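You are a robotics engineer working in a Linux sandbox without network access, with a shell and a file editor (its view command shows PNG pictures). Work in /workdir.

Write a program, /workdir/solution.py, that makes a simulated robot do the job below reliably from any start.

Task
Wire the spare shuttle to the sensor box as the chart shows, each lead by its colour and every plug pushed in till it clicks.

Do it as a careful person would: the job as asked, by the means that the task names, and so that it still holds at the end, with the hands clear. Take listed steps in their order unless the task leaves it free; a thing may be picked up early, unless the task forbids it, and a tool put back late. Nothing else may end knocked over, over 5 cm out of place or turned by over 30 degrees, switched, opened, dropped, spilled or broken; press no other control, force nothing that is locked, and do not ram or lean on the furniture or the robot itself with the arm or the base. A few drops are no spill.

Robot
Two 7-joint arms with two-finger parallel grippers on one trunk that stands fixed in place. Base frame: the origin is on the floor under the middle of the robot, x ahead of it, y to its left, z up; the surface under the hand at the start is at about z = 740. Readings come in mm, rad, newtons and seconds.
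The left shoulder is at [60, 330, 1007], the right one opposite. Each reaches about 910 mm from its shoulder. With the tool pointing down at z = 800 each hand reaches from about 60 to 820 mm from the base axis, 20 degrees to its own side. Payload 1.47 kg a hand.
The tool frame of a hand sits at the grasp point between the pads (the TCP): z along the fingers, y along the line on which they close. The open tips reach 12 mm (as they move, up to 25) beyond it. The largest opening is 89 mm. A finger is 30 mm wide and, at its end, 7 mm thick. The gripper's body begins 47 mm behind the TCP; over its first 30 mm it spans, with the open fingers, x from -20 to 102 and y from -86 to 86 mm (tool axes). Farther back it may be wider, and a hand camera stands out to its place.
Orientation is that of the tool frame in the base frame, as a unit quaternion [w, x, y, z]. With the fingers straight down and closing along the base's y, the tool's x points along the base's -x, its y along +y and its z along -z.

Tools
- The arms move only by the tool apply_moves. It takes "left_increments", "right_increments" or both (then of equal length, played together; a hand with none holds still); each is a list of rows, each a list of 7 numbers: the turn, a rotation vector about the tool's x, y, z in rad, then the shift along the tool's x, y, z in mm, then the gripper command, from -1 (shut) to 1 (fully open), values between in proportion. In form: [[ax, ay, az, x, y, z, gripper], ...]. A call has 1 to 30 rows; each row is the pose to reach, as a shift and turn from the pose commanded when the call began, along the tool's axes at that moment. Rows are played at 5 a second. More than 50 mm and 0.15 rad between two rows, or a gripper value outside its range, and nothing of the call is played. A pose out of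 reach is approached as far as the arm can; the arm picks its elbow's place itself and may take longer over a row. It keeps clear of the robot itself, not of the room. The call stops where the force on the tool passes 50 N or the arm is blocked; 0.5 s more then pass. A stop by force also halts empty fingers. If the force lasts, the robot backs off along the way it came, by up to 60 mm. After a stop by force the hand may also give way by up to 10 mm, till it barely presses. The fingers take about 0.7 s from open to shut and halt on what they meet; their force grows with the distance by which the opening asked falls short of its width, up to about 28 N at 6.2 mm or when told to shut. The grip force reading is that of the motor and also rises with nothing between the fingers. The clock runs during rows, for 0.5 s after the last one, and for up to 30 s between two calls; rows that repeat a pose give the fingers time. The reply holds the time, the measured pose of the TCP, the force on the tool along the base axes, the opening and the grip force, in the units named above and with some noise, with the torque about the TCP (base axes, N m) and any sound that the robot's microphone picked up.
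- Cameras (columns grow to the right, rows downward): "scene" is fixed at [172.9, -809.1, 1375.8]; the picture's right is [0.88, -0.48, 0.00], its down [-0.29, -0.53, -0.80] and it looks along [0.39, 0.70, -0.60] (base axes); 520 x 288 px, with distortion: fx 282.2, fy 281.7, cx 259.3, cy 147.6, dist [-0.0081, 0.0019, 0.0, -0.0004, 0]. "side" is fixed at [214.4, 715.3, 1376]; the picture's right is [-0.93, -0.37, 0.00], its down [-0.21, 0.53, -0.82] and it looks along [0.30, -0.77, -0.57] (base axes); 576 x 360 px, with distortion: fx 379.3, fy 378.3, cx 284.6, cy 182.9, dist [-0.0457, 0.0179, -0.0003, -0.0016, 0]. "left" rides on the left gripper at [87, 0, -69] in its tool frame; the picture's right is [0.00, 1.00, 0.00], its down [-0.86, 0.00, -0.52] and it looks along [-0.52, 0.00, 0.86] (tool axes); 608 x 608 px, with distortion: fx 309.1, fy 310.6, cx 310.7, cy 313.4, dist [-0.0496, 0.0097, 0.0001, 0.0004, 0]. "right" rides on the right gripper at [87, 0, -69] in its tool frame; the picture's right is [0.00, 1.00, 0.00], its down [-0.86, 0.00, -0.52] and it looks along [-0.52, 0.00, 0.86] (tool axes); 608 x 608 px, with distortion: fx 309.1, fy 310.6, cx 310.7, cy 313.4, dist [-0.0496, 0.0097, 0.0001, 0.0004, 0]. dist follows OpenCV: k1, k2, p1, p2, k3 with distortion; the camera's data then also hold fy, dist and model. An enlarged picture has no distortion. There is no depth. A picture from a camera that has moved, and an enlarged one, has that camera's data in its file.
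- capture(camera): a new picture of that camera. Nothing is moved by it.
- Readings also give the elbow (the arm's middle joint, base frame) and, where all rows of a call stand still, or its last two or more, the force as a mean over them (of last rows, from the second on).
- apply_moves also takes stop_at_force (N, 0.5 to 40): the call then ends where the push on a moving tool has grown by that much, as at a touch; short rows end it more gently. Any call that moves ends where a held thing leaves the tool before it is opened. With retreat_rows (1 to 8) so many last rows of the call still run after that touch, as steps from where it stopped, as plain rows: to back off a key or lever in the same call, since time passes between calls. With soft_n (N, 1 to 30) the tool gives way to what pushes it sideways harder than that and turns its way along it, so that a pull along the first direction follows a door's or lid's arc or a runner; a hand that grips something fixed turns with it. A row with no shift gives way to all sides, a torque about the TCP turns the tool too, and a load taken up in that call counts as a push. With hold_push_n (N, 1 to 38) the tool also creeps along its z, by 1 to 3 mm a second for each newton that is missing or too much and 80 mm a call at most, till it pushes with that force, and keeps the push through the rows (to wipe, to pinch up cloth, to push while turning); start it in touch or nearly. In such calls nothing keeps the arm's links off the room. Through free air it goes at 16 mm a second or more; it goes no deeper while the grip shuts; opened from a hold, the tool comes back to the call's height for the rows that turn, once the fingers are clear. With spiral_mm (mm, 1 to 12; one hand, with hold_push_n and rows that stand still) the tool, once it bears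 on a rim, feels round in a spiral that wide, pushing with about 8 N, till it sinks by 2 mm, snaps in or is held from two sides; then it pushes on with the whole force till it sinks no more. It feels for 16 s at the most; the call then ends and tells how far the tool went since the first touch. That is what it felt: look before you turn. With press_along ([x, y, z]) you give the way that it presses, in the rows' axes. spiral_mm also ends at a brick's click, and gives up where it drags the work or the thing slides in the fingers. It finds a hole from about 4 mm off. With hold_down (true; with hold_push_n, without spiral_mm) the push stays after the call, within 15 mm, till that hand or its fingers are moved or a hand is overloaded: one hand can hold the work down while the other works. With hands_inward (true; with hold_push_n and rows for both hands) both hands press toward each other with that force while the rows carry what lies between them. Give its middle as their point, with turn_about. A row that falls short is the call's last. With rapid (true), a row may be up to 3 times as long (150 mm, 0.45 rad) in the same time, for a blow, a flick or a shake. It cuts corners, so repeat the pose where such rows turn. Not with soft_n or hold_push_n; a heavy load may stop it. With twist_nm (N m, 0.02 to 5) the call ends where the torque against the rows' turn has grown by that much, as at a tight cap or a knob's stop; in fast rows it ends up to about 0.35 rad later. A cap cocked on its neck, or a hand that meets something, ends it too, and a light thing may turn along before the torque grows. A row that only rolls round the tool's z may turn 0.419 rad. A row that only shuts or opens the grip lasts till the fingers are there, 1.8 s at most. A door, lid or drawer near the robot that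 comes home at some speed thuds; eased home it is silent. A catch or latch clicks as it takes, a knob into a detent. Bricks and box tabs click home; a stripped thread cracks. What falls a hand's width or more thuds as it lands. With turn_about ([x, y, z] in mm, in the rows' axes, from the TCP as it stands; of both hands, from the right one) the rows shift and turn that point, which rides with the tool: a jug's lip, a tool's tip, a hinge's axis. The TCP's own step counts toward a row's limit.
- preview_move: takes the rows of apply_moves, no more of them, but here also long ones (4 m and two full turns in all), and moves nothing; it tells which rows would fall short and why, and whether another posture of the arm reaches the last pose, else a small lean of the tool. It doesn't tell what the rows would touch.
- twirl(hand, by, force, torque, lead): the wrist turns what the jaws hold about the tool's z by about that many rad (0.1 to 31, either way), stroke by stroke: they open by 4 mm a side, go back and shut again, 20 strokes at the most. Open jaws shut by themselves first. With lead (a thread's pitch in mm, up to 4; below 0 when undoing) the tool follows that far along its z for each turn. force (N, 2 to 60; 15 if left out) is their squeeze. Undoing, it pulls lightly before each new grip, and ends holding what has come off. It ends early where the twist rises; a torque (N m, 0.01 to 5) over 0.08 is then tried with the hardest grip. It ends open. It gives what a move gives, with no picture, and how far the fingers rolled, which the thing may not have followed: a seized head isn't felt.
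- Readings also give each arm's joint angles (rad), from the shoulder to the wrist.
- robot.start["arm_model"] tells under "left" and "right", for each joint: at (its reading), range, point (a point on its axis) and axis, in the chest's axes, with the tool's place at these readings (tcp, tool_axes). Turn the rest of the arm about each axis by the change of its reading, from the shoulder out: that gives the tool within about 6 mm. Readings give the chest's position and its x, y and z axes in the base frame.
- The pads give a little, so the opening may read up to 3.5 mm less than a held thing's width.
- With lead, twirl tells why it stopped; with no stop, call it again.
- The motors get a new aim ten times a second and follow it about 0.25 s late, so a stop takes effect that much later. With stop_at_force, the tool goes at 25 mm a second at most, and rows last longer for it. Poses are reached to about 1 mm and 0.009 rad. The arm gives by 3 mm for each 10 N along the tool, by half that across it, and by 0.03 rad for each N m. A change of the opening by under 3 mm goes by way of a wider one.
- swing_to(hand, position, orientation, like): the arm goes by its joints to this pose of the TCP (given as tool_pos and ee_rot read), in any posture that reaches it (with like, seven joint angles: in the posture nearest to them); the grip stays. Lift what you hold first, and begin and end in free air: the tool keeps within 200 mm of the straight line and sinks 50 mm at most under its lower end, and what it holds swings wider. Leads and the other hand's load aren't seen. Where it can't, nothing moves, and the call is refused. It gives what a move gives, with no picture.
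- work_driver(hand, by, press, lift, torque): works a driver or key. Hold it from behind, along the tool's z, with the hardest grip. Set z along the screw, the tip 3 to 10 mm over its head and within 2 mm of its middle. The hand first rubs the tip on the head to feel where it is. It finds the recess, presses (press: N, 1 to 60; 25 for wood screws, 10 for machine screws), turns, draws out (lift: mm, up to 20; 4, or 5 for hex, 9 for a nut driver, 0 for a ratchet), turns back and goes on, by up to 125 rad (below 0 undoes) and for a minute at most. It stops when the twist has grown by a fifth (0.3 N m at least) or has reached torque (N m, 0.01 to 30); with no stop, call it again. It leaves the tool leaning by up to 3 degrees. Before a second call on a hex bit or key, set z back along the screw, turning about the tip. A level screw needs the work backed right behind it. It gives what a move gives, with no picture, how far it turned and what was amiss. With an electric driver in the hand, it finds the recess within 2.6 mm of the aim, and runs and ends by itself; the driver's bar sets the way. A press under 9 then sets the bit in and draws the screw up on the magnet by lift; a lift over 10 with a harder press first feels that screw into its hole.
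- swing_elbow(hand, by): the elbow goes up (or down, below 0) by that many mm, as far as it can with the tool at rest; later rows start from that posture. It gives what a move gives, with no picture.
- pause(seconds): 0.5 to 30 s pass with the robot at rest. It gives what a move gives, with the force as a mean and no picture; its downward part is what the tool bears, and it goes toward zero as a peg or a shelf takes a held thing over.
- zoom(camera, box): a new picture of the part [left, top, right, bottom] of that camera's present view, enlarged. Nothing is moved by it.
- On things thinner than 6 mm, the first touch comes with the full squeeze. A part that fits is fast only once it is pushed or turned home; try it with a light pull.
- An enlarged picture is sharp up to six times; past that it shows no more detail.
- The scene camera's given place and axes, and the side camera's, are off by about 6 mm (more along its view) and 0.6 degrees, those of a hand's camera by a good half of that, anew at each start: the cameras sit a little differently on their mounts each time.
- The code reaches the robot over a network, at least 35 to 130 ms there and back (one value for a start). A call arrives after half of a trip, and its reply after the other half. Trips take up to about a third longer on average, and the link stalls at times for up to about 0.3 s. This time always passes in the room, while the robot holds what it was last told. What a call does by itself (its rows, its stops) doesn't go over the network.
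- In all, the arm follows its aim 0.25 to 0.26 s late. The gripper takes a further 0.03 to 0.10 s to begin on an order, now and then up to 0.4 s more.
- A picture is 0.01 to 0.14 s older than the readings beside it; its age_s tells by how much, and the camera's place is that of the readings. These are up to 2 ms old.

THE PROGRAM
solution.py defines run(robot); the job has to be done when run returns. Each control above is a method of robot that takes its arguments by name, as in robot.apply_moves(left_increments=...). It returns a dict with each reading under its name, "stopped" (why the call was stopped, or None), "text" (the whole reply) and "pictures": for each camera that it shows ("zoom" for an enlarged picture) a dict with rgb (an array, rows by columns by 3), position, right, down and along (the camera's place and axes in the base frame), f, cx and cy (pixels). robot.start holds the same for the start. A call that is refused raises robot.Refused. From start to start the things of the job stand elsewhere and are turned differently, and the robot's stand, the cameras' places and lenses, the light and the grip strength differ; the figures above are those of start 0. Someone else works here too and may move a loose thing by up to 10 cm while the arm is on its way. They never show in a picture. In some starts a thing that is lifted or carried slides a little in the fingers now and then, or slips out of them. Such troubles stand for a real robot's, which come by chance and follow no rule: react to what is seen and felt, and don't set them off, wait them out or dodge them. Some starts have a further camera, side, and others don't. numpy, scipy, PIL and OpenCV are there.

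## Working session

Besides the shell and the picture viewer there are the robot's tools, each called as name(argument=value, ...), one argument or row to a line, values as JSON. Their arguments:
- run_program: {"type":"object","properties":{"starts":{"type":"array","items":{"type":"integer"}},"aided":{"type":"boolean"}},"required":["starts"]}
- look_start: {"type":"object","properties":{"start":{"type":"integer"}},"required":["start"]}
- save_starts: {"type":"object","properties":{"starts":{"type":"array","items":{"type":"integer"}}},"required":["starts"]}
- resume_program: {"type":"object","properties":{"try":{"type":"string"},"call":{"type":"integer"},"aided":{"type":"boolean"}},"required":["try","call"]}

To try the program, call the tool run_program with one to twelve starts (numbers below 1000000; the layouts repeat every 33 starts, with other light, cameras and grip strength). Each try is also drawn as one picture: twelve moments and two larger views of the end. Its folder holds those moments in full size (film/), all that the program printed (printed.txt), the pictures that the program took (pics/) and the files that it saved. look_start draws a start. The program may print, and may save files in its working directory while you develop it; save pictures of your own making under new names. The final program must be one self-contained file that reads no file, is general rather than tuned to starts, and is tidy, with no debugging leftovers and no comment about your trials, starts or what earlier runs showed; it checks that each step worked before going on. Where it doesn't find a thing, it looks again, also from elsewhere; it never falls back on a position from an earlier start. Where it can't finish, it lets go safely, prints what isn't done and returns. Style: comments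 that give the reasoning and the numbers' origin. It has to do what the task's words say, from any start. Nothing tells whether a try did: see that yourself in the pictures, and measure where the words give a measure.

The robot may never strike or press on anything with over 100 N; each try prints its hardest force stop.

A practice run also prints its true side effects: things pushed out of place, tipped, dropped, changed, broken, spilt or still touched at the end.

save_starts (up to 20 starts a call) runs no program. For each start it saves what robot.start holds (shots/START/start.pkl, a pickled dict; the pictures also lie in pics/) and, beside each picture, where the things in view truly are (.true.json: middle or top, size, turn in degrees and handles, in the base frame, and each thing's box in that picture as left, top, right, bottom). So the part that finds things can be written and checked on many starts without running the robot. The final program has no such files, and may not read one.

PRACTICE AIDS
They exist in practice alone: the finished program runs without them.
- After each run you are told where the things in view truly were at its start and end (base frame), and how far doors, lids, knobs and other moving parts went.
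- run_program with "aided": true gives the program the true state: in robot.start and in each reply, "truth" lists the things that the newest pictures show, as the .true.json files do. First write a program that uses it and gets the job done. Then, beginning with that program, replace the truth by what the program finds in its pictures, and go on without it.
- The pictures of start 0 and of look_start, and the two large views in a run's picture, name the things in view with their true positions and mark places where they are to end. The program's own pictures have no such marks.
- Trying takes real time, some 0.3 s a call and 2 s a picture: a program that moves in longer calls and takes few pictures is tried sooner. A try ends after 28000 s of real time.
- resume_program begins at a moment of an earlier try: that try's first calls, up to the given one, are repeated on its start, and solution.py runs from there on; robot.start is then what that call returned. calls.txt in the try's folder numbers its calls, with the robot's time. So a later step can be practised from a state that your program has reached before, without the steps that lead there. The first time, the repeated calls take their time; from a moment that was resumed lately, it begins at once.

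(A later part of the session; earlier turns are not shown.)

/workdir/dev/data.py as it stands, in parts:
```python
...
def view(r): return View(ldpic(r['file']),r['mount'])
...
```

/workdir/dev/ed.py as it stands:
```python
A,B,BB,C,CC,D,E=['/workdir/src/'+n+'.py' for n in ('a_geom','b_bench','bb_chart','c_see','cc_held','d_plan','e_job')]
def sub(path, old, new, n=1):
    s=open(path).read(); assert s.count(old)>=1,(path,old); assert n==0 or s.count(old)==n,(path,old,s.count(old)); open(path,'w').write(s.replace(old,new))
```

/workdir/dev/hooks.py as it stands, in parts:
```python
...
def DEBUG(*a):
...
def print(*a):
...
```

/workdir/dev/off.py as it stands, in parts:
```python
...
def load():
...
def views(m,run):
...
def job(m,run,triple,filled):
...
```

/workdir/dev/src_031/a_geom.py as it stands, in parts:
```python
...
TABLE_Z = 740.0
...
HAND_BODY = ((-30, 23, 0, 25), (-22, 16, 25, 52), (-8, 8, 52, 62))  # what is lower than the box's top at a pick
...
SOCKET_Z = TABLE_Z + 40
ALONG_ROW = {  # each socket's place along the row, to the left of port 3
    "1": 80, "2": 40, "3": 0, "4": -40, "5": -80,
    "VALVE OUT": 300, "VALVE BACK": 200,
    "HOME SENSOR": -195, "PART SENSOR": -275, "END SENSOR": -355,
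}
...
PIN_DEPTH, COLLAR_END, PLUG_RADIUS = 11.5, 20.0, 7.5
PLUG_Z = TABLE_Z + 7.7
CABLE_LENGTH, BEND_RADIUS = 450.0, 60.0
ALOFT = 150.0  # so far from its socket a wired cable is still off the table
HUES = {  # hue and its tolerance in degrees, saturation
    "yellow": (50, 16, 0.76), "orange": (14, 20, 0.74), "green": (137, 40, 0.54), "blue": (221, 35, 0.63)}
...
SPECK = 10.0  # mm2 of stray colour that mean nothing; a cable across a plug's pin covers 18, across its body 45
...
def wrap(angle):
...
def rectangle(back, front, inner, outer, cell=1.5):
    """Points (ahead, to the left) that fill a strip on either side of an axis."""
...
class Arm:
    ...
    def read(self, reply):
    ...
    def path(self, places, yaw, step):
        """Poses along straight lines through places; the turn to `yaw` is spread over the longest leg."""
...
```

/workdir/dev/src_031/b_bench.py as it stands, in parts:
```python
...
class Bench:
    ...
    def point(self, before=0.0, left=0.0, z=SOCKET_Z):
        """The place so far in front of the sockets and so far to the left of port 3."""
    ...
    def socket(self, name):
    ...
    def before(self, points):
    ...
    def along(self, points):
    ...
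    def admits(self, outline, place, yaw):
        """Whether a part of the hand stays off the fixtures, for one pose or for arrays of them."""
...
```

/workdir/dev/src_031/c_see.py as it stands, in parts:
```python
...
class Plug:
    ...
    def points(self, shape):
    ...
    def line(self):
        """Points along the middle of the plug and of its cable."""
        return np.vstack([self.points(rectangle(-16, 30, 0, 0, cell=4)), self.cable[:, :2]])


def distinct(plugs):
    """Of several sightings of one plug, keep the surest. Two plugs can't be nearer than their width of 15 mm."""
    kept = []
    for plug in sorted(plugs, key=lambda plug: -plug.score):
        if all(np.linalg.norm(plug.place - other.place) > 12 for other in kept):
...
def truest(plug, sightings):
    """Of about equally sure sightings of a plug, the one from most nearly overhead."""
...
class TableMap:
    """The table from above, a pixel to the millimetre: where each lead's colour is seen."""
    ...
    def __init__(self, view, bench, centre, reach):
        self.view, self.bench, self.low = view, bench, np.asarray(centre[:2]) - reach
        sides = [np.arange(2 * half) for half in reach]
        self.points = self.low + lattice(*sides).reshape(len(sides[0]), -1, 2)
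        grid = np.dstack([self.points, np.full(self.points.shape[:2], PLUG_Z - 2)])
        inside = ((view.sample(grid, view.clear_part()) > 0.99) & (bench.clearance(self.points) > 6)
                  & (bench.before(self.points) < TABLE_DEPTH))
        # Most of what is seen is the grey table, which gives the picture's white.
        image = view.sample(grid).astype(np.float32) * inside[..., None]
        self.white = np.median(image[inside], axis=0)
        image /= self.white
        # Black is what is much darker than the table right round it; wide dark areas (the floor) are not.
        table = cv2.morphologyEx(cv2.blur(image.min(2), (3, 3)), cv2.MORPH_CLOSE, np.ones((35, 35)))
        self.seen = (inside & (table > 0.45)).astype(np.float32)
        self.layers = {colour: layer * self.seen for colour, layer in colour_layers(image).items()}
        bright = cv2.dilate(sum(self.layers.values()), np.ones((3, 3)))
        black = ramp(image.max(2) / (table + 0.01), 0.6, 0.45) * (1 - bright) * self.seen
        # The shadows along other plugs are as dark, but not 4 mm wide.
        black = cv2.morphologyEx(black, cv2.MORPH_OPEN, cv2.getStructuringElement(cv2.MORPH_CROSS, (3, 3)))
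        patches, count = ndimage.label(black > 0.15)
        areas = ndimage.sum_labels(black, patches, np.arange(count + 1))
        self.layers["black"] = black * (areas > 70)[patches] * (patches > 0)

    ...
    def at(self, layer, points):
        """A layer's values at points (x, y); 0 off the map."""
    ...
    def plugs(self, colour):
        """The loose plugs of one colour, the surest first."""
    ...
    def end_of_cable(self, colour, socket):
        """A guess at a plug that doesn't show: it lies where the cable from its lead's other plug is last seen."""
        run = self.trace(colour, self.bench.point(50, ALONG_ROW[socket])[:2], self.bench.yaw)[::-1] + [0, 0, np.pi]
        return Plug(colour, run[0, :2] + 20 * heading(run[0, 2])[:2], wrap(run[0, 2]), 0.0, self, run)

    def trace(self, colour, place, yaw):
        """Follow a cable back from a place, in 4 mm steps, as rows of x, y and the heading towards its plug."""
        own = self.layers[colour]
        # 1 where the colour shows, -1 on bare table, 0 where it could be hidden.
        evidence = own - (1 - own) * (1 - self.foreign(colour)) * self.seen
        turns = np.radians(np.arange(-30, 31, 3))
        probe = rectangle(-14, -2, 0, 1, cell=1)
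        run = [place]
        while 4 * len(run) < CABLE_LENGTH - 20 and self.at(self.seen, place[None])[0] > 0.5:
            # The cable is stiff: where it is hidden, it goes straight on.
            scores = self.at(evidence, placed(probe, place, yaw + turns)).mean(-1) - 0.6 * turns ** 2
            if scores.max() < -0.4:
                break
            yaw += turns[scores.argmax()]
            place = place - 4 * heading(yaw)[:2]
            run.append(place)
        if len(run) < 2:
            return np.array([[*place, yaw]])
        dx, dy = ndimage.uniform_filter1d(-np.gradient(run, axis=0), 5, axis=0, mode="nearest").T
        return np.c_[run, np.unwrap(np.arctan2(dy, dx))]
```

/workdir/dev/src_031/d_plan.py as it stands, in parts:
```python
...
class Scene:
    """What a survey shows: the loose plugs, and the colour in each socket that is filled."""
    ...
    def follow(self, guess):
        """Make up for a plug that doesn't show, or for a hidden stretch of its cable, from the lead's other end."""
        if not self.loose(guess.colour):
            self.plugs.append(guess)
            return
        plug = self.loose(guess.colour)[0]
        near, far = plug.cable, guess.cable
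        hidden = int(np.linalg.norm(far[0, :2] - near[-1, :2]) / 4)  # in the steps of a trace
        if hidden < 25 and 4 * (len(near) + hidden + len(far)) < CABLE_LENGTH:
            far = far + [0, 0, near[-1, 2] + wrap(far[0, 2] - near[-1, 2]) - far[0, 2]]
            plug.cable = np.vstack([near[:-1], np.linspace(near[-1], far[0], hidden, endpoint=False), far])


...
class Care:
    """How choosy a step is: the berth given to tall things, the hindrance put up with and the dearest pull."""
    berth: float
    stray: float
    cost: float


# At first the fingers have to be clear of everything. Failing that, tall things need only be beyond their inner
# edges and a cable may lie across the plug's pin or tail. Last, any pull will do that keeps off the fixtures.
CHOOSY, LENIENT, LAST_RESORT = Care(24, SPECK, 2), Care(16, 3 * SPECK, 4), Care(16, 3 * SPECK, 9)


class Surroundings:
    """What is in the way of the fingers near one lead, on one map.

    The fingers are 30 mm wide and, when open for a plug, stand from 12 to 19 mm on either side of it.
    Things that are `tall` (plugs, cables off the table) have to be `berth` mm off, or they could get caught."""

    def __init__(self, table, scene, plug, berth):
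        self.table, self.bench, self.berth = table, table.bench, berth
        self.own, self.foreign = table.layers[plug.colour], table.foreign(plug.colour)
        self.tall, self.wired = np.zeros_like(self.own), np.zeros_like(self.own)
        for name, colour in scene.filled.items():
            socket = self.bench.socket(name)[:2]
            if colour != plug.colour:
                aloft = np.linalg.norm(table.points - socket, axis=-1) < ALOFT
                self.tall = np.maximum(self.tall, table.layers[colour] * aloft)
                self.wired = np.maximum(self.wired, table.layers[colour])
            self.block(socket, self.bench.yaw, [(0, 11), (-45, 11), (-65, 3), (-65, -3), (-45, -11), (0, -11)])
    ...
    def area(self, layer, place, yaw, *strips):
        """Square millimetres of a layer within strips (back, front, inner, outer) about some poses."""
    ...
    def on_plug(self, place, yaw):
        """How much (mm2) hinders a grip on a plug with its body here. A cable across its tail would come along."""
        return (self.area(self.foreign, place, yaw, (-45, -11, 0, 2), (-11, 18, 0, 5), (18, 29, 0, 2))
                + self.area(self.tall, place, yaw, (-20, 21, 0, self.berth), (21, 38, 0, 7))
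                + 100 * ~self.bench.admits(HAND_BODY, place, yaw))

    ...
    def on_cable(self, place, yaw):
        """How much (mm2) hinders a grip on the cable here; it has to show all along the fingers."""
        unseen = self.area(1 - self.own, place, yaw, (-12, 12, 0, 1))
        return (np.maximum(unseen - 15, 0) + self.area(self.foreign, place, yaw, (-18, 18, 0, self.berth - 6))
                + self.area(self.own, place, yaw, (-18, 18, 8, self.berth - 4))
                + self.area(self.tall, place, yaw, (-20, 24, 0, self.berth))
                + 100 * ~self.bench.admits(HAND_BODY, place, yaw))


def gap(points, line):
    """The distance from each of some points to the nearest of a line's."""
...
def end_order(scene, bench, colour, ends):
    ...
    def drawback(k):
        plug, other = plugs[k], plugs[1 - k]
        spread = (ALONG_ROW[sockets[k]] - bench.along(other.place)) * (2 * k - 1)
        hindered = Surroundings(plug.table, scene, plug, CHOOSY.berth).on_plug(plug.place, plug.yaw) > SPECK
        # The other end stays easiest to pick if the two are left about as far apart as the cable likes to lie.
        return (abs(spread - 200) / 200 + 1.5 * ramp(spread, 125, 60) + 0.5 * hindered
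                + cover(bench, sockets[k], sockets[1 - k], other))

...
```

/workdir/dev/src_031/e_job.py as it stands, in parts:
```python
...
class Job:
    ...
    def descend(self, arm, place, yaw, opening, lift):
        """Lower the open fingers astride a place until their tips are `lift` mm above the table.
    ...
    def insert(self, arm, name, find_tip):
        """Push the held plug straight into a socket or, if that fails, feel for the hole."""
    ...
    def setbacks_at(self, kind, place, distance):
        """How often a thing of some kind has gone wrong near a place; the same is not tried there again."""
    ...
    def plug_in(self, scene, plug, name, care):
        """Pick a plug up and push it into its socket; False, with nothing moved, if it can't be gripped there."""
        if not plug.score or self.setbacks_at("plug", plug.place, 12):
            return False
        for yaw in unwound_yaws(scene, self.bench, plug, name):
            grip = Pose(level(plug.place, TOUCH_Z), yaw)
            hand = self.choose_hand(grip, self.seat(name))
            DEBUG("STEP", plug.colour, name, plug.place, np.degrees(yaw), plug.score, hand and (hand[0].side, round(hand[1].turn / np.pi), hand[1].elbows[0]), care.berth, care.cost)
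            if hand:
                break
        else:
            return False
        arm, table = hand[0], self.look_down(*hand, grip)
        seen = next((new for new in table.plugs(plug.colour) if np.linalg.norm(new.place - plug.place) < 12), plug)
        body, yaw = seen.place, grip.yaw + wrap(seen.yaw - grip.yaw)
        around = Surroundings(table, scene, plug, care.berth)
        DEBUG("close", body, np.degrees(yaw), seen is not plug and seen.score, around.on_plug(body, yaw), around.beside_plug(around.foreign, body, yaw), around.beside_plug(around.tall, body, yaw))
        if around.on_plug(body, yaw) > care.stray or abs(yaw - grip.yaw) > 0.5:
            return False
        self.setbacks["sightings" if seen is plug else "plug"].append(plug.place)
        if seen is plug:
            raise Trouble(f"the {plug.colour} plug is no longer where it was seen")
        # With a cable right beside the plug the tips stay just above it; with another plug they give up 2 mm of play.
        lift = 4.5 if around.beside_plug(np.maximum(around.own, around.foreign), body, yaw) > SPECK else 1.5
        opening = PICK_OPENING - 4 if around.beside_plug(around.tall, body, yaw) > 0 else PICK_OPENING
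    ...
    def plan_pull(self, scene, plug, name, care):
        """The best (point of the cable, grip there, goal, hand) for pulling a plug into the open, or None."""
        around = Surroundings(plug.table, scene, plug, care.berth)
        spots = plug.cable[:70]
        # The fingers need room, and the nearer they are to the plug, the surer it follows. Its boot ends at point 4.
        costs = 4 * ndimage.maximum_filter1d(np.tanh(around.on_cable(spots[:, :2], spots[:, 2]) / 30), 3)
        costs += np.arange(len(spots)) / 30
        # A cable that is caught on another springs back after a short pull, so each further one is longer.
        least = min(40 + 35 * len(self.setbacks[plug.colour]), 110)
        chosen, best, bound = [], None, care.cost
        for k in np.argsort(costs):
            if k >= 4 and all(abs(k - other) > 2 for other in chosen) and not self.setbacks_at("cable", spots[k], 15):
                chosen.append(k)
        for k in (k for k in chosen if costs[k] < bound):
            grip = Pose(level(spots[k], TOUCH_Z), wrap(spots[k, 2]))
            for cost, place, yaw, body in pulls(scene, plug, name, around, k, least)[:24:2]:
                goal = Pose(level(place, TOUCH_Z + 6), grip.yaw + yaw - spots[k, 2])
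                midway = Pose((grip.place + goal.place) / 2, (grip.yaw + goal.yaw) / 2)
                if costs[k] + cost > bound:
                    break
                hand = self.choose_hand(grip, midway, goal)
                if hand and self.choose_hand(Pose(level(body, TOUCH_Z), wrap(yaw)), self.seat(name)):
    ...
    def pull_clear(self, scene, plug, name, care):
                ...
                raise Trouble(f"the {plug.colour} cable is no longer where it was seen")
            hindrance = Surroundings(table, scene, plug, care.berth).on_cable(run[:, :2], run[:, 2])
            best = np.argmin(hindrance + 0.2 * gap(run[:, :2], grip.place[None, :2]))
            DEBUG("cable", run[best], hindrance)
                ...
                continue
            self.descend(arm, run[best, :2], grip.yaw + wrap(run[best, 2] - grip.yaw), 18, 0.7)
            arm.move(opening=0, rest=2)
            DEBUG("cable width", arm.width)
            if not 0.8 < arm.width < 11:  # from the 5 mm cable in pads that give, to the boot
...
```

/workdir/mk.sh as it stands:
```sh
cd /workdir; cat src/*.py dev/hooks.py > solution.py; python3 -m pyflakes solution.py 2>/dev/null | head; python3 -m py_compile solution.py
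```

View /workdir/dev/g.png

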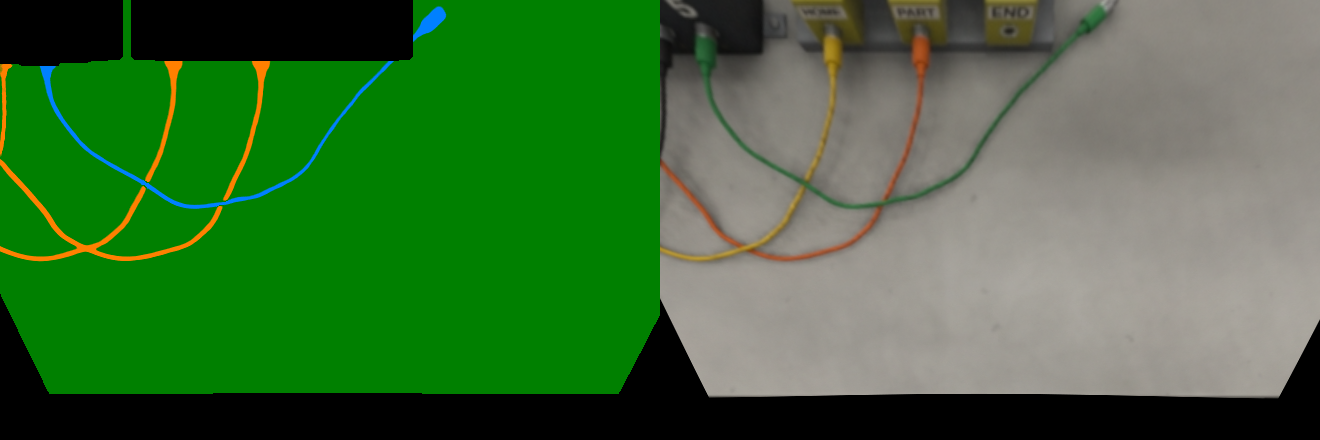

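```bash
cd /workdir && python3 - <<'EOF'
import sys; sys.path.insert(0,'dev')
from ed import *
sub(A, '''PLUG_Z = TABLE_Z + 7.7
''', '''PLUG_Z = TABLE_Z + 7.7
MAP_Z = PLUG_Z - 2  # maps are drawn at a height between a lying plug's and a cable's
''')
sub(C, "np.full(self.points.shape[:2], PLUG_Z - 2)", "np.full(self.points.shape[:2], MAP_Z)")
sub(C, '''        run = self.trace(colour, self.bench.point(50, ALONG_ROW[socket])[:2], self.bench.yaw)[::-1] + [0, 0, np.pi]
''', '''        # The seated plug's boot is off the table: the map shows it where the line of sight goes on to.
        boot, eye = self.bench.point(42, ALONG_ROW[socket]), self.view.place
        start = eye + (boot - eye) * (eye[2] - MAP_Z) / (eye[2] - SOCKET_Z)
        run = self.trace(colour, start[:2], self.bench.yaw)[::-1] + [0, 0, np.pi]
''')
sub(C, '''        run = [place]
        while 4 * len(run) < CABLE_LENGTH - 20 and self.at(self.seen, place[None])[0] > 0.5:
''', '''        run, unseen = [place], 0
        while 4 * len(run) < CABLE_LENGTH - 20 and unseen < 12:  # it may cut a fixture's corner, which isn't mapped
''')
sub(C, '''            run.append(place)
        if len(run) < 2:
            return np.array([[*place, yaw]])
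''', '''            run.append(place)
            unseen = 0 if self.at(self.seen, place[None])[0] > 0.5 else unseen + 1
        run = run[:len(run) - unseen]
        if len(run) < 2:
            return np.array([[*run[0], yaw]])
''')
sub(D, '''        near, far = plug.cable, guess.cable
        hidden = int(np.linalg.norm(far[0, :2] - near[-1, :2]) / 4)  # in the steps of a trace
        if hidden < 25 and 4 * (len(near) + hidden + len(far)) < CABLE_LENGTH:
''', '''        near, far = plug.cable, guess.cable
        # The two traces join where they are nearest and head the same way, which at a crossing only one branch does.
        far = far[np.argmin(gap(far[:, :2], near[-1:, :2]) + 30 * np.abs(wrap(far[:, 2] - near[-1, 2]))):]
        hidden = int(np.linalg.norm(far[0, :2] - near[-1, :2]) / 4)  # in the steps of a trace
        if hidden < 25 and 4 * (len(near) + hidden + len(far)) < CABLE_LENGTH + 20:
''')
EOF
cat > dev/t2.py <<'EOF'
from off import *
from multiprocessing import Pool
def loadd(d):
    m=types.ModuleType('m'); sys.modules['m']=m
    exec(''.join(open(f).read() for f in sorted(glob.glob(f'/workdir/{d}/*.py'))),m.__dict__)
    m.DEBUG=m.DEBUG_IF=m.DEBUG_SCENE=m.DEBUG_HELD=lambda *a:None
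    return m
def one(a):
    run,d=a; m=loadd(d); bench,vs=views(m,run); out=[]
    vs=[(n,v) for n,v in vs if min(abs(bench.along(v.place)-a) for a in (310,-345,-20))<15 and abs(bench.before(v.place)-237)<15]
    fills=[eval(x) for x in re.findall(r"SCENE (\[.*?\])",open(f'/workdir/runs/{run}/log.txt').read())]
    if len(vs)!=3*len(fills): return []
    W=dict(yellow=("1","HOME SENSOR"),blue=("2","VALVE OUT"),orange=("3","PART SENSOR"),black=("4","VALVE BACK"),green=("5","END SENSOR"))
    for i,f in enumerate(fills[:16]):
        half=[(c,[n for n in e if n in f][0]) for c,e in W.items() if sum(n in f for n in e)==1]
        if not half: continue
        maps=[m.TableMap(v,bench,v.place+70*bench.inward,(220,330)) for _,v in vs[3*i:3*i+3]]
        for c,n in half:
            s=[p for t in maps for p in t.plugs(c)]
            if not s: continue
            p=m.truest(m.distinct(s)[0],s); n0=len(p.cable)
            g=max((t.end_of_cable(c,n) for t in maps),key=lambda p:len(p.cable))
            m.Scene([p],{}).follow(g)
            out.append((run,i+1,c,n0,len(g.cable),len(p.cable),np.linalg.norm(g.place-p.place),np.linalg.norm(p.cable[-1,:2]-bench.socket(n)[:2]),p.cable[0,2]-p.cable[-1,2]))
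    return out
if __name__=='__main__':
    runs=[os.path.basename(r) for r in sorted(glob.glob('/workdir/runs/029_*')+glob.glob('/workdir/runs/03[12]_*'))]
    for d in ('dev/src_031','src'):
        R=sum(Pool(4).map(one,[(r,d) for r in runs]),[]); X=np.array([r[3:] for r in R])
        print(d,len(R),'anchored trace>20:',(X[:,1]>20).mean().round(2),'guess within 50mm:',(X[:,3]<50).mean().round(2),'complete:',((X[:,4]<90)&(X[:,2]>=70)).mean().round(2),'short<30:',(X[:,2]<30).sum())
        print([(r[0][4:],r[1],r[2],round(r[-1],1)) for r in R if r[7]<90 and r[5]>=70 and not 1.2<abs(r[-1])<4.6])
EOF
cd dev && nproc && time python3 t2.py 2>&1 | tail
```

```text
2
dev/src_031 321 anchored trace>20: 0.5 guess within 50mm: 0.46 complete: 0.5 short<30: 8
[]
src 321 anchored trace>20: 1.0 guess within 50mm: 0.0 complete: 0.5 short<30: 3
[]
real	2m8.898s
user	3m58.562s
sys	0m13.403s
```

```bash
cd /workdir/dev && cat > t1.py <<'EOF'
from off import *
m=load(); J,scene,maps=job(m,'032_start26',-3,set(m.ALONG_ROW)-{'END SENSOR'})
p=scene.plugs[0]; print(p.place,len(p.cable),p.cable[-1],maps.index(p.table))
for t in maps:
    g=t.end_of_cable('green','5'); print(len(g.cable),g.cable[0],g.cable[-1])
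for care in (m.CHOOSY,m.LENIENT,m.LAST_RESORT):
    r=J.plan_pull(scene,p,'END SENSOR',care); print(r and r[:3])
for i in (3,9,15):
  J,scene,maps=job(m,'031_start86',i,{'1'})
  for c,n in (('yellow','1'),('yellow','HOME SENSOR'),('orange','3'),('green','5')):
    for t in maps:
        g=t.end_of_cable(c,n)
        if len(g.cable)>5: print(c,n,len(g.cable),g.cable[0],g.cable[-1],[q.place for q in t.plugs(c)])
EOF
python3 t1.py 2>&1 | tail -32
```

```text
['1001_right.json', '1004_left.json', '1007_left.json']
[ 621.  -373.4] 108 [494.4 -20.8  -2.3] 0
108 [ 551.9 -304.     5.5] [562.   14.7   3.3]
1 [562.1 -48.8   3.1] [562.1 -48.8   3.1]
93 [ 526.2 -279.5    5.6] [562.2 -16.4   3.2]
 dbg plans 32 1.565583689677315
(np.int64(32), Pose(place=array([ 513.3, -272.2,  765. ]), yaw=np.float64(-0.624248105881525), pitch=0.0, roll=0.0), Pose(place=array([ 401. , -229.3,  771. ]), yaw=np.float64(-0.5800645769491807), pitch=0.0, roll=0.0))
 dbg plans 32 1.565583689677315
(np.int64(32), Pose(place=array([ 513.3, -272.2,  765. ]), yaw=np.float64(-0.624248105881525), pitch=0.0, roll=0.0), Pose(place=array([ 401. , -229.3,  771. ]), yaw=np.float64(-0.5800645769491807), pitch=0.0, roll=0.0))
 dbg plans 32 1.565583689677315
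(np.int64(32), Pose(place=array([ 513.3, -272.2,  765. ]), yaw=np.float64(-0.624248105881525), pitch=0.0, roll=0.0), Pose(place=array([ 401. , -229.3,  771. ]), yaw=np.float64(-0.5800645769491807), pitch=0.0, roll=0.0))
['065_right.json', '069_left.json', '097_right.json']
['135_left.json', '138_left.json', '165_right.json']
orange 3 108 [ 417.  -153.5    5.9] [561.2  23.    3.1] [array([ 490.7, -187.8])]
green 5 105 [ 446.2 -326.8    5.4] [561.4 -64.9   3.1] []
green 5 108 [ 481.8 -311.4    5.8] [561.5 -32.7   3.2] []
['202_left.json', '205_left.json', '231_right.json']
yellow HOME SENSOR 68 [382.6   1.8   1.6] [ 561.7 -159.     3.1] []
orange 3 108 [ 485.1 -249.     5.7] [561.3  22.9   3.2] []
green 5 105 [ 475.4 -327.1    5.7] [561.5 -64.9   3.2] []
green 5 108 [ 481.  -313.     5.8] [561.5 -32.7   3.2] []
```

```bash
cd /workdir && python3 - <<'EOF'
import sys; sys.path.insert(0,'dev')
from ed import *
sub(A, '''CABLE_LENGTH, BEND_RADIUS = 450.0, 60.0
''', '''CABLE_LENGTH, BEND_RADIUS = 450.0, 60.0
MAPPED_LENGTH = 1.15 * CABLE_LENGTH  # from a socket: what is off the table looks longer on a map
''')
sub(C, "self.trace(colour, start[:2], self.bench.yaw)[::-1]", "self.trace(colour, start[:2], self.bench.yaw, MAPPED_LENGTH)[::-1]")
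sub(C, "def trace(self, colour, place, yaw):", "def trace(self, colour, place, yaw, length=CABLE_LENGTH - 20):")
sub(C, "while 4 * len(run) < CABLE_LENGTH - 20 and unseen < 12:", "while 4 * len(run) < length and unseen < 12:")
sub(D, "4 * (len(near) + hidden + len(far)) < CABLE_LENGTH + 20:", "4 * (len(near) + hidden + len(far)) < MAPPED_LENGTH + 20:")
EOF
cd dev && sed -i "s/for d in ('dev\/src_031','src'):/for d in ('src',):/; s/Pool(4)/Pool(2)/" t2.py && cat >> t2.py <<'EOF'
        print('incomplete',[(r[0][4:],r[1],r[2],r[3],r[4],r[5],round(r[7])) for r in R if not (r[7]<90 and r[5]>=70)][:40])
        print(np.percentile(X[:,2],[5,50,95,100]),np.percentile(np.abs(X[:,5]),[0,5,50,95,100]))
EOF
time python3 t2.py 2>&1 | tail
```

```text
src 321 anchored trace>20: 1.0 guess within 50mm: 0.91 complete: 0.99 short<30: 0
[('start82', 5, 'black', np.float64(-4.6)), ('start82', 6, 'black', np.float64(-5.1))]
incomplete [('start66', 2, 'black', 43, 36, 43, 316), ('start75', 7, 'yellow', 108, 130, 108, 95), ('start79', 4, 'black', 31, 108, 31, 277)]
[122. 125. 129. 131.] [0.7 1.9 2.6 3.6 5.1]
real	1m5.242s
user	1m59.475s
sys	0m6.594s
```

```bash
cd /workdir && grep -h " STEP " runs/02[0-9]*/log.txt runs/03*/log.txt | sed -E 's/.*\] (-?[0-9.]+) [0-9.]+ (\(|None).*/\1/' | awk '{v=$1<0?-$1:$1; n++; if(v>180)a++; else if(v>120)b++} END{print n,a,b}'; python3 - <<'EOF'
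import sys; sys.path.insert(0,'dev')
from ed import *
sub(C, '''        return np.vstack([self.points(rectangle(-16, 30, 0, 0, cell=4)), self.cable[:, :2]])
''', '''        return np.vstack([self.points(rectangle(-16, 30, 0, 0, cell=4)), self.cable[:, :2]])

    def crossing(self):
        """The first point at which the cable meets a part of itself 100 mm or more further on; 0 if there is none."""
        apart = np.linalg.norm(self.cable[:, None, :2] - self.cable[None, :, :2], axis=-1)
        return min(np.nonzero(np.triu(apart < 4, 25))[0] + 1, default=0)
''')
sub(D, '''    """How choosy a step is: the berth given to tall things, the hindrance put up with and the dearest pull."""
    berth: float
    stray: float
    cost: float
''', '''    """How choosy a step is."""
    berth: float  # how far off tall things have to be
    stray: float  # the hindrance on a plug that is put up with
    cost: float  # that of the dearest pull
    neighbours: float = 1.0  # how much other cables on the table count against a grip on a cable
''')
sub(D, '''# edges and a cable may lie across the plug's pin or tail. Last, any pull will do that keeps off the fixtures.
CHOOSY, LENIENT, LAST_RESORT = Care(24, SPECK, 2), Care(16, 3 * SPECK, 4), Care(16, 3 * SPECK, 9)
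''', '''# edges and a cable may lie across the plug's pin or tail. Last, any pull will do that keeps off the fixtures, even
# with a second cable in the fingers: a wired one springs back afterwards, and so the two get apart.
CHOOSY, LENIENT, LAST_RESORT = Care(24, SPECK, 2), Care(16, 3 * SPECK, 4), Care(16, 3 * SPECK, 9, 0.1)
''')
sub(D, '''    Things that are `tall` (plugs, cables off the table) have to be `berth` mm off, or they could get caught."""

    def __init__(self, table, scene, plug, berth):
        self.table, self.bench, self.berth = table, table.bench, berth
''', '''    Things that are `tall` (plugs, cables off the table) could get caught on them."""

    def __init__(self, table, scene, plug, care):
        self.table, self.bench, self.care = table, table.bench, care
''')
sub(D, "(-20, 21, 0, self.berth), (21, 38, 0, 7))", "(-20, 21, 0, self.care.berth), (21, 38, 0, 7))")
sub(D, '''        unseen = self.area(1 - self.own, place, yaw, (-12, 12, 0, 1))
        return (np.maximum(unseen - 15, 0) + self.area(self.foreign, place, yaw, (-18, 18, 0, self.berth - 6))
                + self.area(self.own, place, yaw, (-18, 18, 8, self.berth - 4))
                + self.area(self.tall, place, yaw, (-20, 24, 0, self.berth))
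                + 100 * ~self.bench.admits(HAND_BODY, place, yaw))
''', '''        berth = self.care.berth
        unseen = self.area(1 - self.own, place, yaw, (-12, 12, 0, 1))
        others = self.area(self.foreign, place, yaw, (-18, 18, 0, berth - 6))
        return (np.maximum(unseen - 15, 0) + self.care.neighbours * others
                + self.area(self.own, place, yaw, (-18, 18, 8, berth - 4))
                + self.area(self.tall, place, yaw, (-20, 24, 0, berth))
                + 100 * ~self.bench.admits(HAND_BODY, place, yaw))

    def opening_for_cable(self, place, yaw):
        """The opening at which the 7 mm thick finger tips best find bare table on either side of a cable."""
        things = np.max([self.own, self.foreign, self.tall], axis=0)
        return min((18, 12, 26, 34), key=lambda opening: max(
            self.area(things, place, yaw, (-15, 15, opening / 2, opening / 2 + 7)), SPECK))
''')
sub(D, "Surroundings(plug.table, scene, plug, CHOOSY.berth)", "Surroundings(plug.table, scene, plug, CHOOSY)")
sub(E, "Surroundings(table, scene, plug, care.berth)\n", "Surroundings(table, scene, plug, care)\n")
sub(E, "Surroundings(plug.table, scene, plug, care.berth)", "Surroundings(plug.table, scene, plug, care)")
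sub(E, '''            hindrance = Surroundings(table, scene, plug, care.berth).on_cable(run[:, :2], run[:, 2])
''', '''            around = Surroundings(table, scene, plug, care)
            hindrance = around.on_cable(run[:, :2], run[:, 2])
''')
sub(E, '''            self.descend(arm, run[best, :2], grip.yaw + wrap(run[best, 2] - grip.yaw), 18, 0.7)
''', '''            place, yaw = run[best, :2], grip.yaw + wrap(run[best, 2] - grip.yaw)
            self.descend(arm, place, yaw, around.opening_for_cable(place, yaw), 0.7)
''')
sub(E, '''DEBUG("cable width", arm.width)''', '''DEBUG("cable width", arm.width, around.opening_for_cable(place, yaw))''')
sub(E, '''        costs = 4 * ndimage.maximum_filter1d(np.tanh(around.on_cable(spots[:, :2], spots[:, 2]) / 30), 3)
        costs += np.arange(len(spots)) / 30
''', '''        hindrance = ndimage.maximum_filter1d(around.on_cable(spots[:, :2], spots[:, 2]), 3)
        costs = np.where(hindrance < 10 * SPECK, 4 * np.tanh(hindrance / 30), np.inf) + np.arange(len(spots)) / 30
        # A plug that has rolled under its own cable has to go back the same way, else the cable keeps a twist.
        first = 4 if care is LAST_RESORT else 4 + plug.crossing()
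''')
sub(E, '''            if k >= 4 and all(abs(k - other) > 2 for other in chosen) and not self.setbacks_at("cable", spots[k], 15):
''', '''            fresh = not self.setbacks_at("cable", spots[k], 15)
            if k >= first and fresh and all(abs(k - other) > 2 for other in chosen):
''')
sub(E, '''        if not plug.score or self.setbacks_at("plug", plug.place, 12):
''', '''        curled = plug.crossing() and care is not LAST_RESORT
        if curled or not plug.score or self.setbacks_at("plug", plug.place, 12):
''')
EOF
sh mk.sh && python3 dev/res.py 032_start19 384
```

```text
1307 5 4
```

resume_program(
  try="032_start19",
  call=384,
)

```text
start 19: the program ran to its end; ended at 1047 s after 361 calls; force stops 0; side effects: none; picture: runs/033_start19/film.png
truly, at the start (base frame, mm): yellow lead middle [425.0, 35.0, 744.0]; yellow plug middle [570.0, 81.0, 747.0], turned -97.0 degrees; yellow plug middle [554.0, -47.0, 747.0], turned -97.0 degrees; blue lead middle [378.0, 165.0, 743.0]; blue plug middle [452.0, 297.0, 747.0], turned -57.0 degrees; blue plug middle [528.0, 194.0, 747.0], turned -58.0 degrees; orange lead middle [443.0, -116.0, 743.0]; orange plug middle [594.0, -99.0, 747.0], turned -108.0 degrees; orange plug middle [554.0, -220.0, 747.0], turned -108.0 degrees; black lead middle [439.0, 184.0, 744.0]; black plug middle [576.0, 251.0, 747.0], turned -89.0 degrees; black plug middle [578.0, 124.0, 747.0], turned -86.0 degrees; green lead middle [338.0, -291.0, 742.0]; green plug middle [483.0, -244.0, 747.0], turned -96.0 degrees; green plug middle [469.0, -370.0, 747.0], turned -96.0 degrees
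truly, at the end (base frame, mm): yellow lead middle [496.0, -39.0, 757.0]; yellow plug middle [619.0, 100.0, 779.0], turned -89.0 degrees; yellow plug middle [620.0, -175.0, 780.0], turned -90.0 degrees; blue lead middle [495.0, 182.0, 759.0]; blue plug middle [619.0, 320.0, 780.0], turned -90.0 degrees; blue plug middle [619.0, 60.0, 780.0], turned -90.0 degrees; orange lead middle [499.0, -131.0, 758.0]; orange plug middle [619.0, 20.0, 780.0], turned -90.0 degrees; orange plug middle [620.0, -255.0, 780.0], turned -90.0 degrees; black lead middle [492.0, 143.0, 761.0]; black plug middle [617.0, 221.0, 780.0], turned -92.0 degrees; black plug middle [601.0, -8.0, 759.0], turned -139.0 degrees; green lead middle [503.0, -174.0, 761.0]; green plug middle [620.0, -60.0, 780.0], turned -90.0 degrees; green plug middle [620.0, -335.0, 780.0], turned -90.0 degrees; wiring chart middle [835.0, -13.0, 899.0], turned -83.0 degrees
9 in
```

```bash
cd /workdir && ls && ls runs | tail -30 && wc -l src/*.py && diff -rq src dev/src_031
```

```text
__pycache__
dev
keep
mk.sh
mkfinal.sh
pics
runs
shots
solution.py
src
start0
029_start75
029_start77
029_start78
029_start79
029_start81
029_start82
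029_start83
029_start84
030_start82
031_start115
031_start72
031_start86
031_start87
031_start88
031_start89
031_start90
031_start91
031_start95
031_start96
031_start97
031_start98
032_start10
032_start14
032_start19
032_start26
032_start27
032_start28
032_start3
032_start7
033_start19
  389 src/a_geom.py
  121 src/b_bench.py
   70 src/bb_chart.py
  158 src/c_see.py
   33 src/cc_held.py
  244 src/d_plan.py
  473 src/e_job.py
 1488 total
Files src/a_geom.py and dev/src_031/a_geom.py differ
Files src/c_see.py and dev/src_031/c_see.py differ
Files src/d_plan.py and dev/src_031/d_plan.py differ
Files src/e_job.py and dev/src_031/e_job.py differ
```

```bash
cd /workdir && ls runs/033_start19 | head -50 && tail -80 runs/033_start19/log.txt | cut -c1-260
```

```text
cal.pkl
calls.txt
film
film.png
log.txt
map01.jpg
map02.jpg
map03.jpg
map04.jpg
map05.jpg
map06.jpg
map07.jpg
map08.jpg
map09.jpg
map10.jpg
map11.jpg
map12.jpg
map13.jpg
map14.jpg
map15.jpg
map16.jpg
map17.jpg
map18.jpg
map19.jpg
map20.jpg
map21.jpg
pics
printed.txt
solution.py
[633 t916] SCENE ['1', '2', '3', '5', 'END SENSOR', 'HOME SENSOR', 'PART SENSOR', 'VALVE BACK', 'VALVE OUT'] [('bla', 0.82)] 1
[633 t916] harms {}
[633 t916] STEP black 4 [607.2  -7.1] -59.83 0.82 ('right', 0, 0.7) 16 4
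[637 t922] close [600.   -9.2] -38.5 0.94 174.02 20.91 97.53
[637 t922] plans None 4
[637 t922] STEP black 4 [607.2  -7.1] -59.83 0.82 ('right', 0, 0.7) 16 9
[640 t924] close [598.7  -8.6] -39.5 0.95 182.29 23.87 104.76
[640 t924] plans None 9
[640 t924] PRINT no loose plug can be got at; looking again
[640 t924] TROUBLE no loose plug can be got at
[649 t935] SCENE ['1', '2', '3', '5', 'END SENSOR', 'HOME SENSOR', 'PART SENSOR', 'VALVE BACK', 'VALVE OUT'] [('bla', 0.81)] 1
[649 t935] harms {}
[649 t935] STEP black 4 [607.3  -7.5] -59.75 0.81 ('right', 0, 0.7) 16 4
[653 t940] close [599.4  -9. ] -38.5 0.94 182.51 24.08 105.54
[653 t940] plans None 4
[653 t940] STEP black 4 [607.3  -7.5] -59.75 0.81 ('right', 0, 0.7) 16 9
[656 t942] close [599.7  -9.1] -38.5 0.94 180.91 23.47 103.72
[656 t942] plans 24 8.77
[656 t942] pull black 24 [529.5  46.6] -41.13 [456.7 -48.3] 15.16 right 0
[659 t946] cable [528.2  66.8  -0.2] [320.8 317.2 330.5 349.6 382.9 392. ]
[659 t946] plans None 9
[659 t946] PRINT no loose plug can be got at; looking again
[659 t946] TROUBLE no loose plug can be got at
[668 t957] SCENE ['1', '2', '3', '5', 'END SENSOR', 'HOME SENSOR', 'PART SENSOR', 'VALVE BACK', 'VALVE OUT'] [('bla', 0.82)] 1
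[668 t957] harms {}
[668 t957] STEP black 4 [607.5  -7.4] -59.2 0.82 ('right', 0, 0.7) 16 4
[672 t963] close [600.2  -9.1] -37.8 0.97 179.58 23.08 103.08
[672 t963] plans None 4
[672 t963] STEP black 4 [607.5  -7.4] -59.2 0.82 ('right', 0, 0.7) 16 9
[675 t965] close [600.   -8.9] -38.0 0.97 183.4 25.18 105.89
[675 t965] plans None 9
[675 t965] PRINT no loose plug can be got at; looking again
[675 t965] TROUBLE no loose plug can be got at
[684 t977] SCENE ['1', '2', '3', '5', 'END SENSOR', 'HOME SENSOR', 'PART SENSOR', 'VALVE BACK', 'VALVE OUT'] [('bla', 0.83)] 1
[684 t977] harms {}
[684 t977] STEP black 4 [607.5  -7.3] -60.71 0.83 ('right', 0, 0.7) 16 4
[688 t983] close [600.  -9.] -38.0 0.95 178.57 24.38 102.23
[688 t983] plans None 4
[688 t983] STEP black 4 [607.5  -7.3] -60.71 0.83 ('right', 0, 0.7) 16 9
[691 t985] close [600.1  -9.1] -37.83 0.95 177.43 23.42 101.13
[691 t985] plans 24 8.72
[691 t985] pull black 24 [529.4  47.2] -40.83 [456.8 -47.9] 15.08 right 0
[694 t988] cable [532.   65.1  -0.2] [307.1 310.2 325.5 344.3 377.3 392.7]
[694 t988] plans None 9
[694 t988] PRINT no loose plug can be got at; looking again
[694 t988] TROUBLE no loose plug can be got at
[703 t999] SCENE ['1', '2', '3', '5', 'END SENSOR', 'HOME SENSOR', 'PART SENSOR', 'VALVE BACK', 'VALVE OUT'] [('bla', 0.83)] 1
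[703 t999] harms {}
[703 t999] STEP black 4 [607.5  -7.2] -59.5 0.83 ('right', 0, 0.7) 16 4
[707 t1004] close [599.7  -9. ] -38.0 0.94 177.18 24.01 101.53
[707 t1004] plans None 4
[707 t1004] STEP black 4 [607.5  -7.2] -59.5 0.83 ('right', 0, 0.7) 16 9
[710 t1007] close [599.2  -8.8] -38.4 0.95 182.2 24.19 104.84
[710 t1007] plans None 9
[710 t1007] PRINT no loose plug can be got at; looking again
[710 t1007] TROUBLE no loose plug can be got at
[719 t1018] SCENE ['1', '2', '3', '5', 'END SENSOR', 'HOME SENSOR', 'PART SENSOR', 'VALVE BACK', 'VALVE OUT'] [('bla', 0.81)] 1
[719 t1018] harms {}
[719 t1018] STEP black 4 [607.1  -7.5] -60.7 0.81 ('right', 0, 0.7) 16 4
[723 t1023] close [599.9  -9.5] -39.0 0.94 174.87 20.16 97.87
[723 t1023] plans None 4
[723 t1023] STEP black 4 [607.1  -7.5] -60.7 0.81 ('right', 0, 0.7) 16 9
[726 t1025] close [599.9  -9.5] -39.0 0.94 174.89 20.28 97.87
[726 t1025] plans 24 8.77
[726 t1025] pull black 24 [529.2  47.2] -40.83 [456.4 -47.8] 14.98 right 0
[729 t1028] cable [531.6  63.9  -0.1] [293.9 294.3 296.2 325.3 325.4 322.2]
[729 t1028] plans None 9
[729 t1028] PRINT no loose plug can be got at; looking again
[729 t1028] TROUBLE no loose plug can be got at
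[738 t1039] SCENE ['1', '2', '3', '5', 'END SENSOR', 'HOME SENSOR', 'PART SENSOR', 'VALVE BACK', 'VALVE OUT'] [('bla', 0.82)] 1
[738 t1039] harms {}
[738 t1039] STEP black 4 [607.4  -7.1] -60.0 0.82 ('right', 0, 0.7) 16 4
[742 t1045] close [599.4  -9.1] -38.11 0.95 173.58 23.77 99.04
[742 t1045] plans None 4
[742 t1045] STEP black 4 [607.4  -7.1] -60.0 0.82 ('right', 0, 0.7) 16 9
[745 t1047] close [599.9  -9.6] -38.5 0.97 167.94 21.17 90.89
[745 t1047] plans None 9
[745 t1047] PRINT no loose plug can be got at; looking again
[745 t1047] TROUBLE no loose plug can be got at
[745 t1047] PRINT nothing more could be done
```

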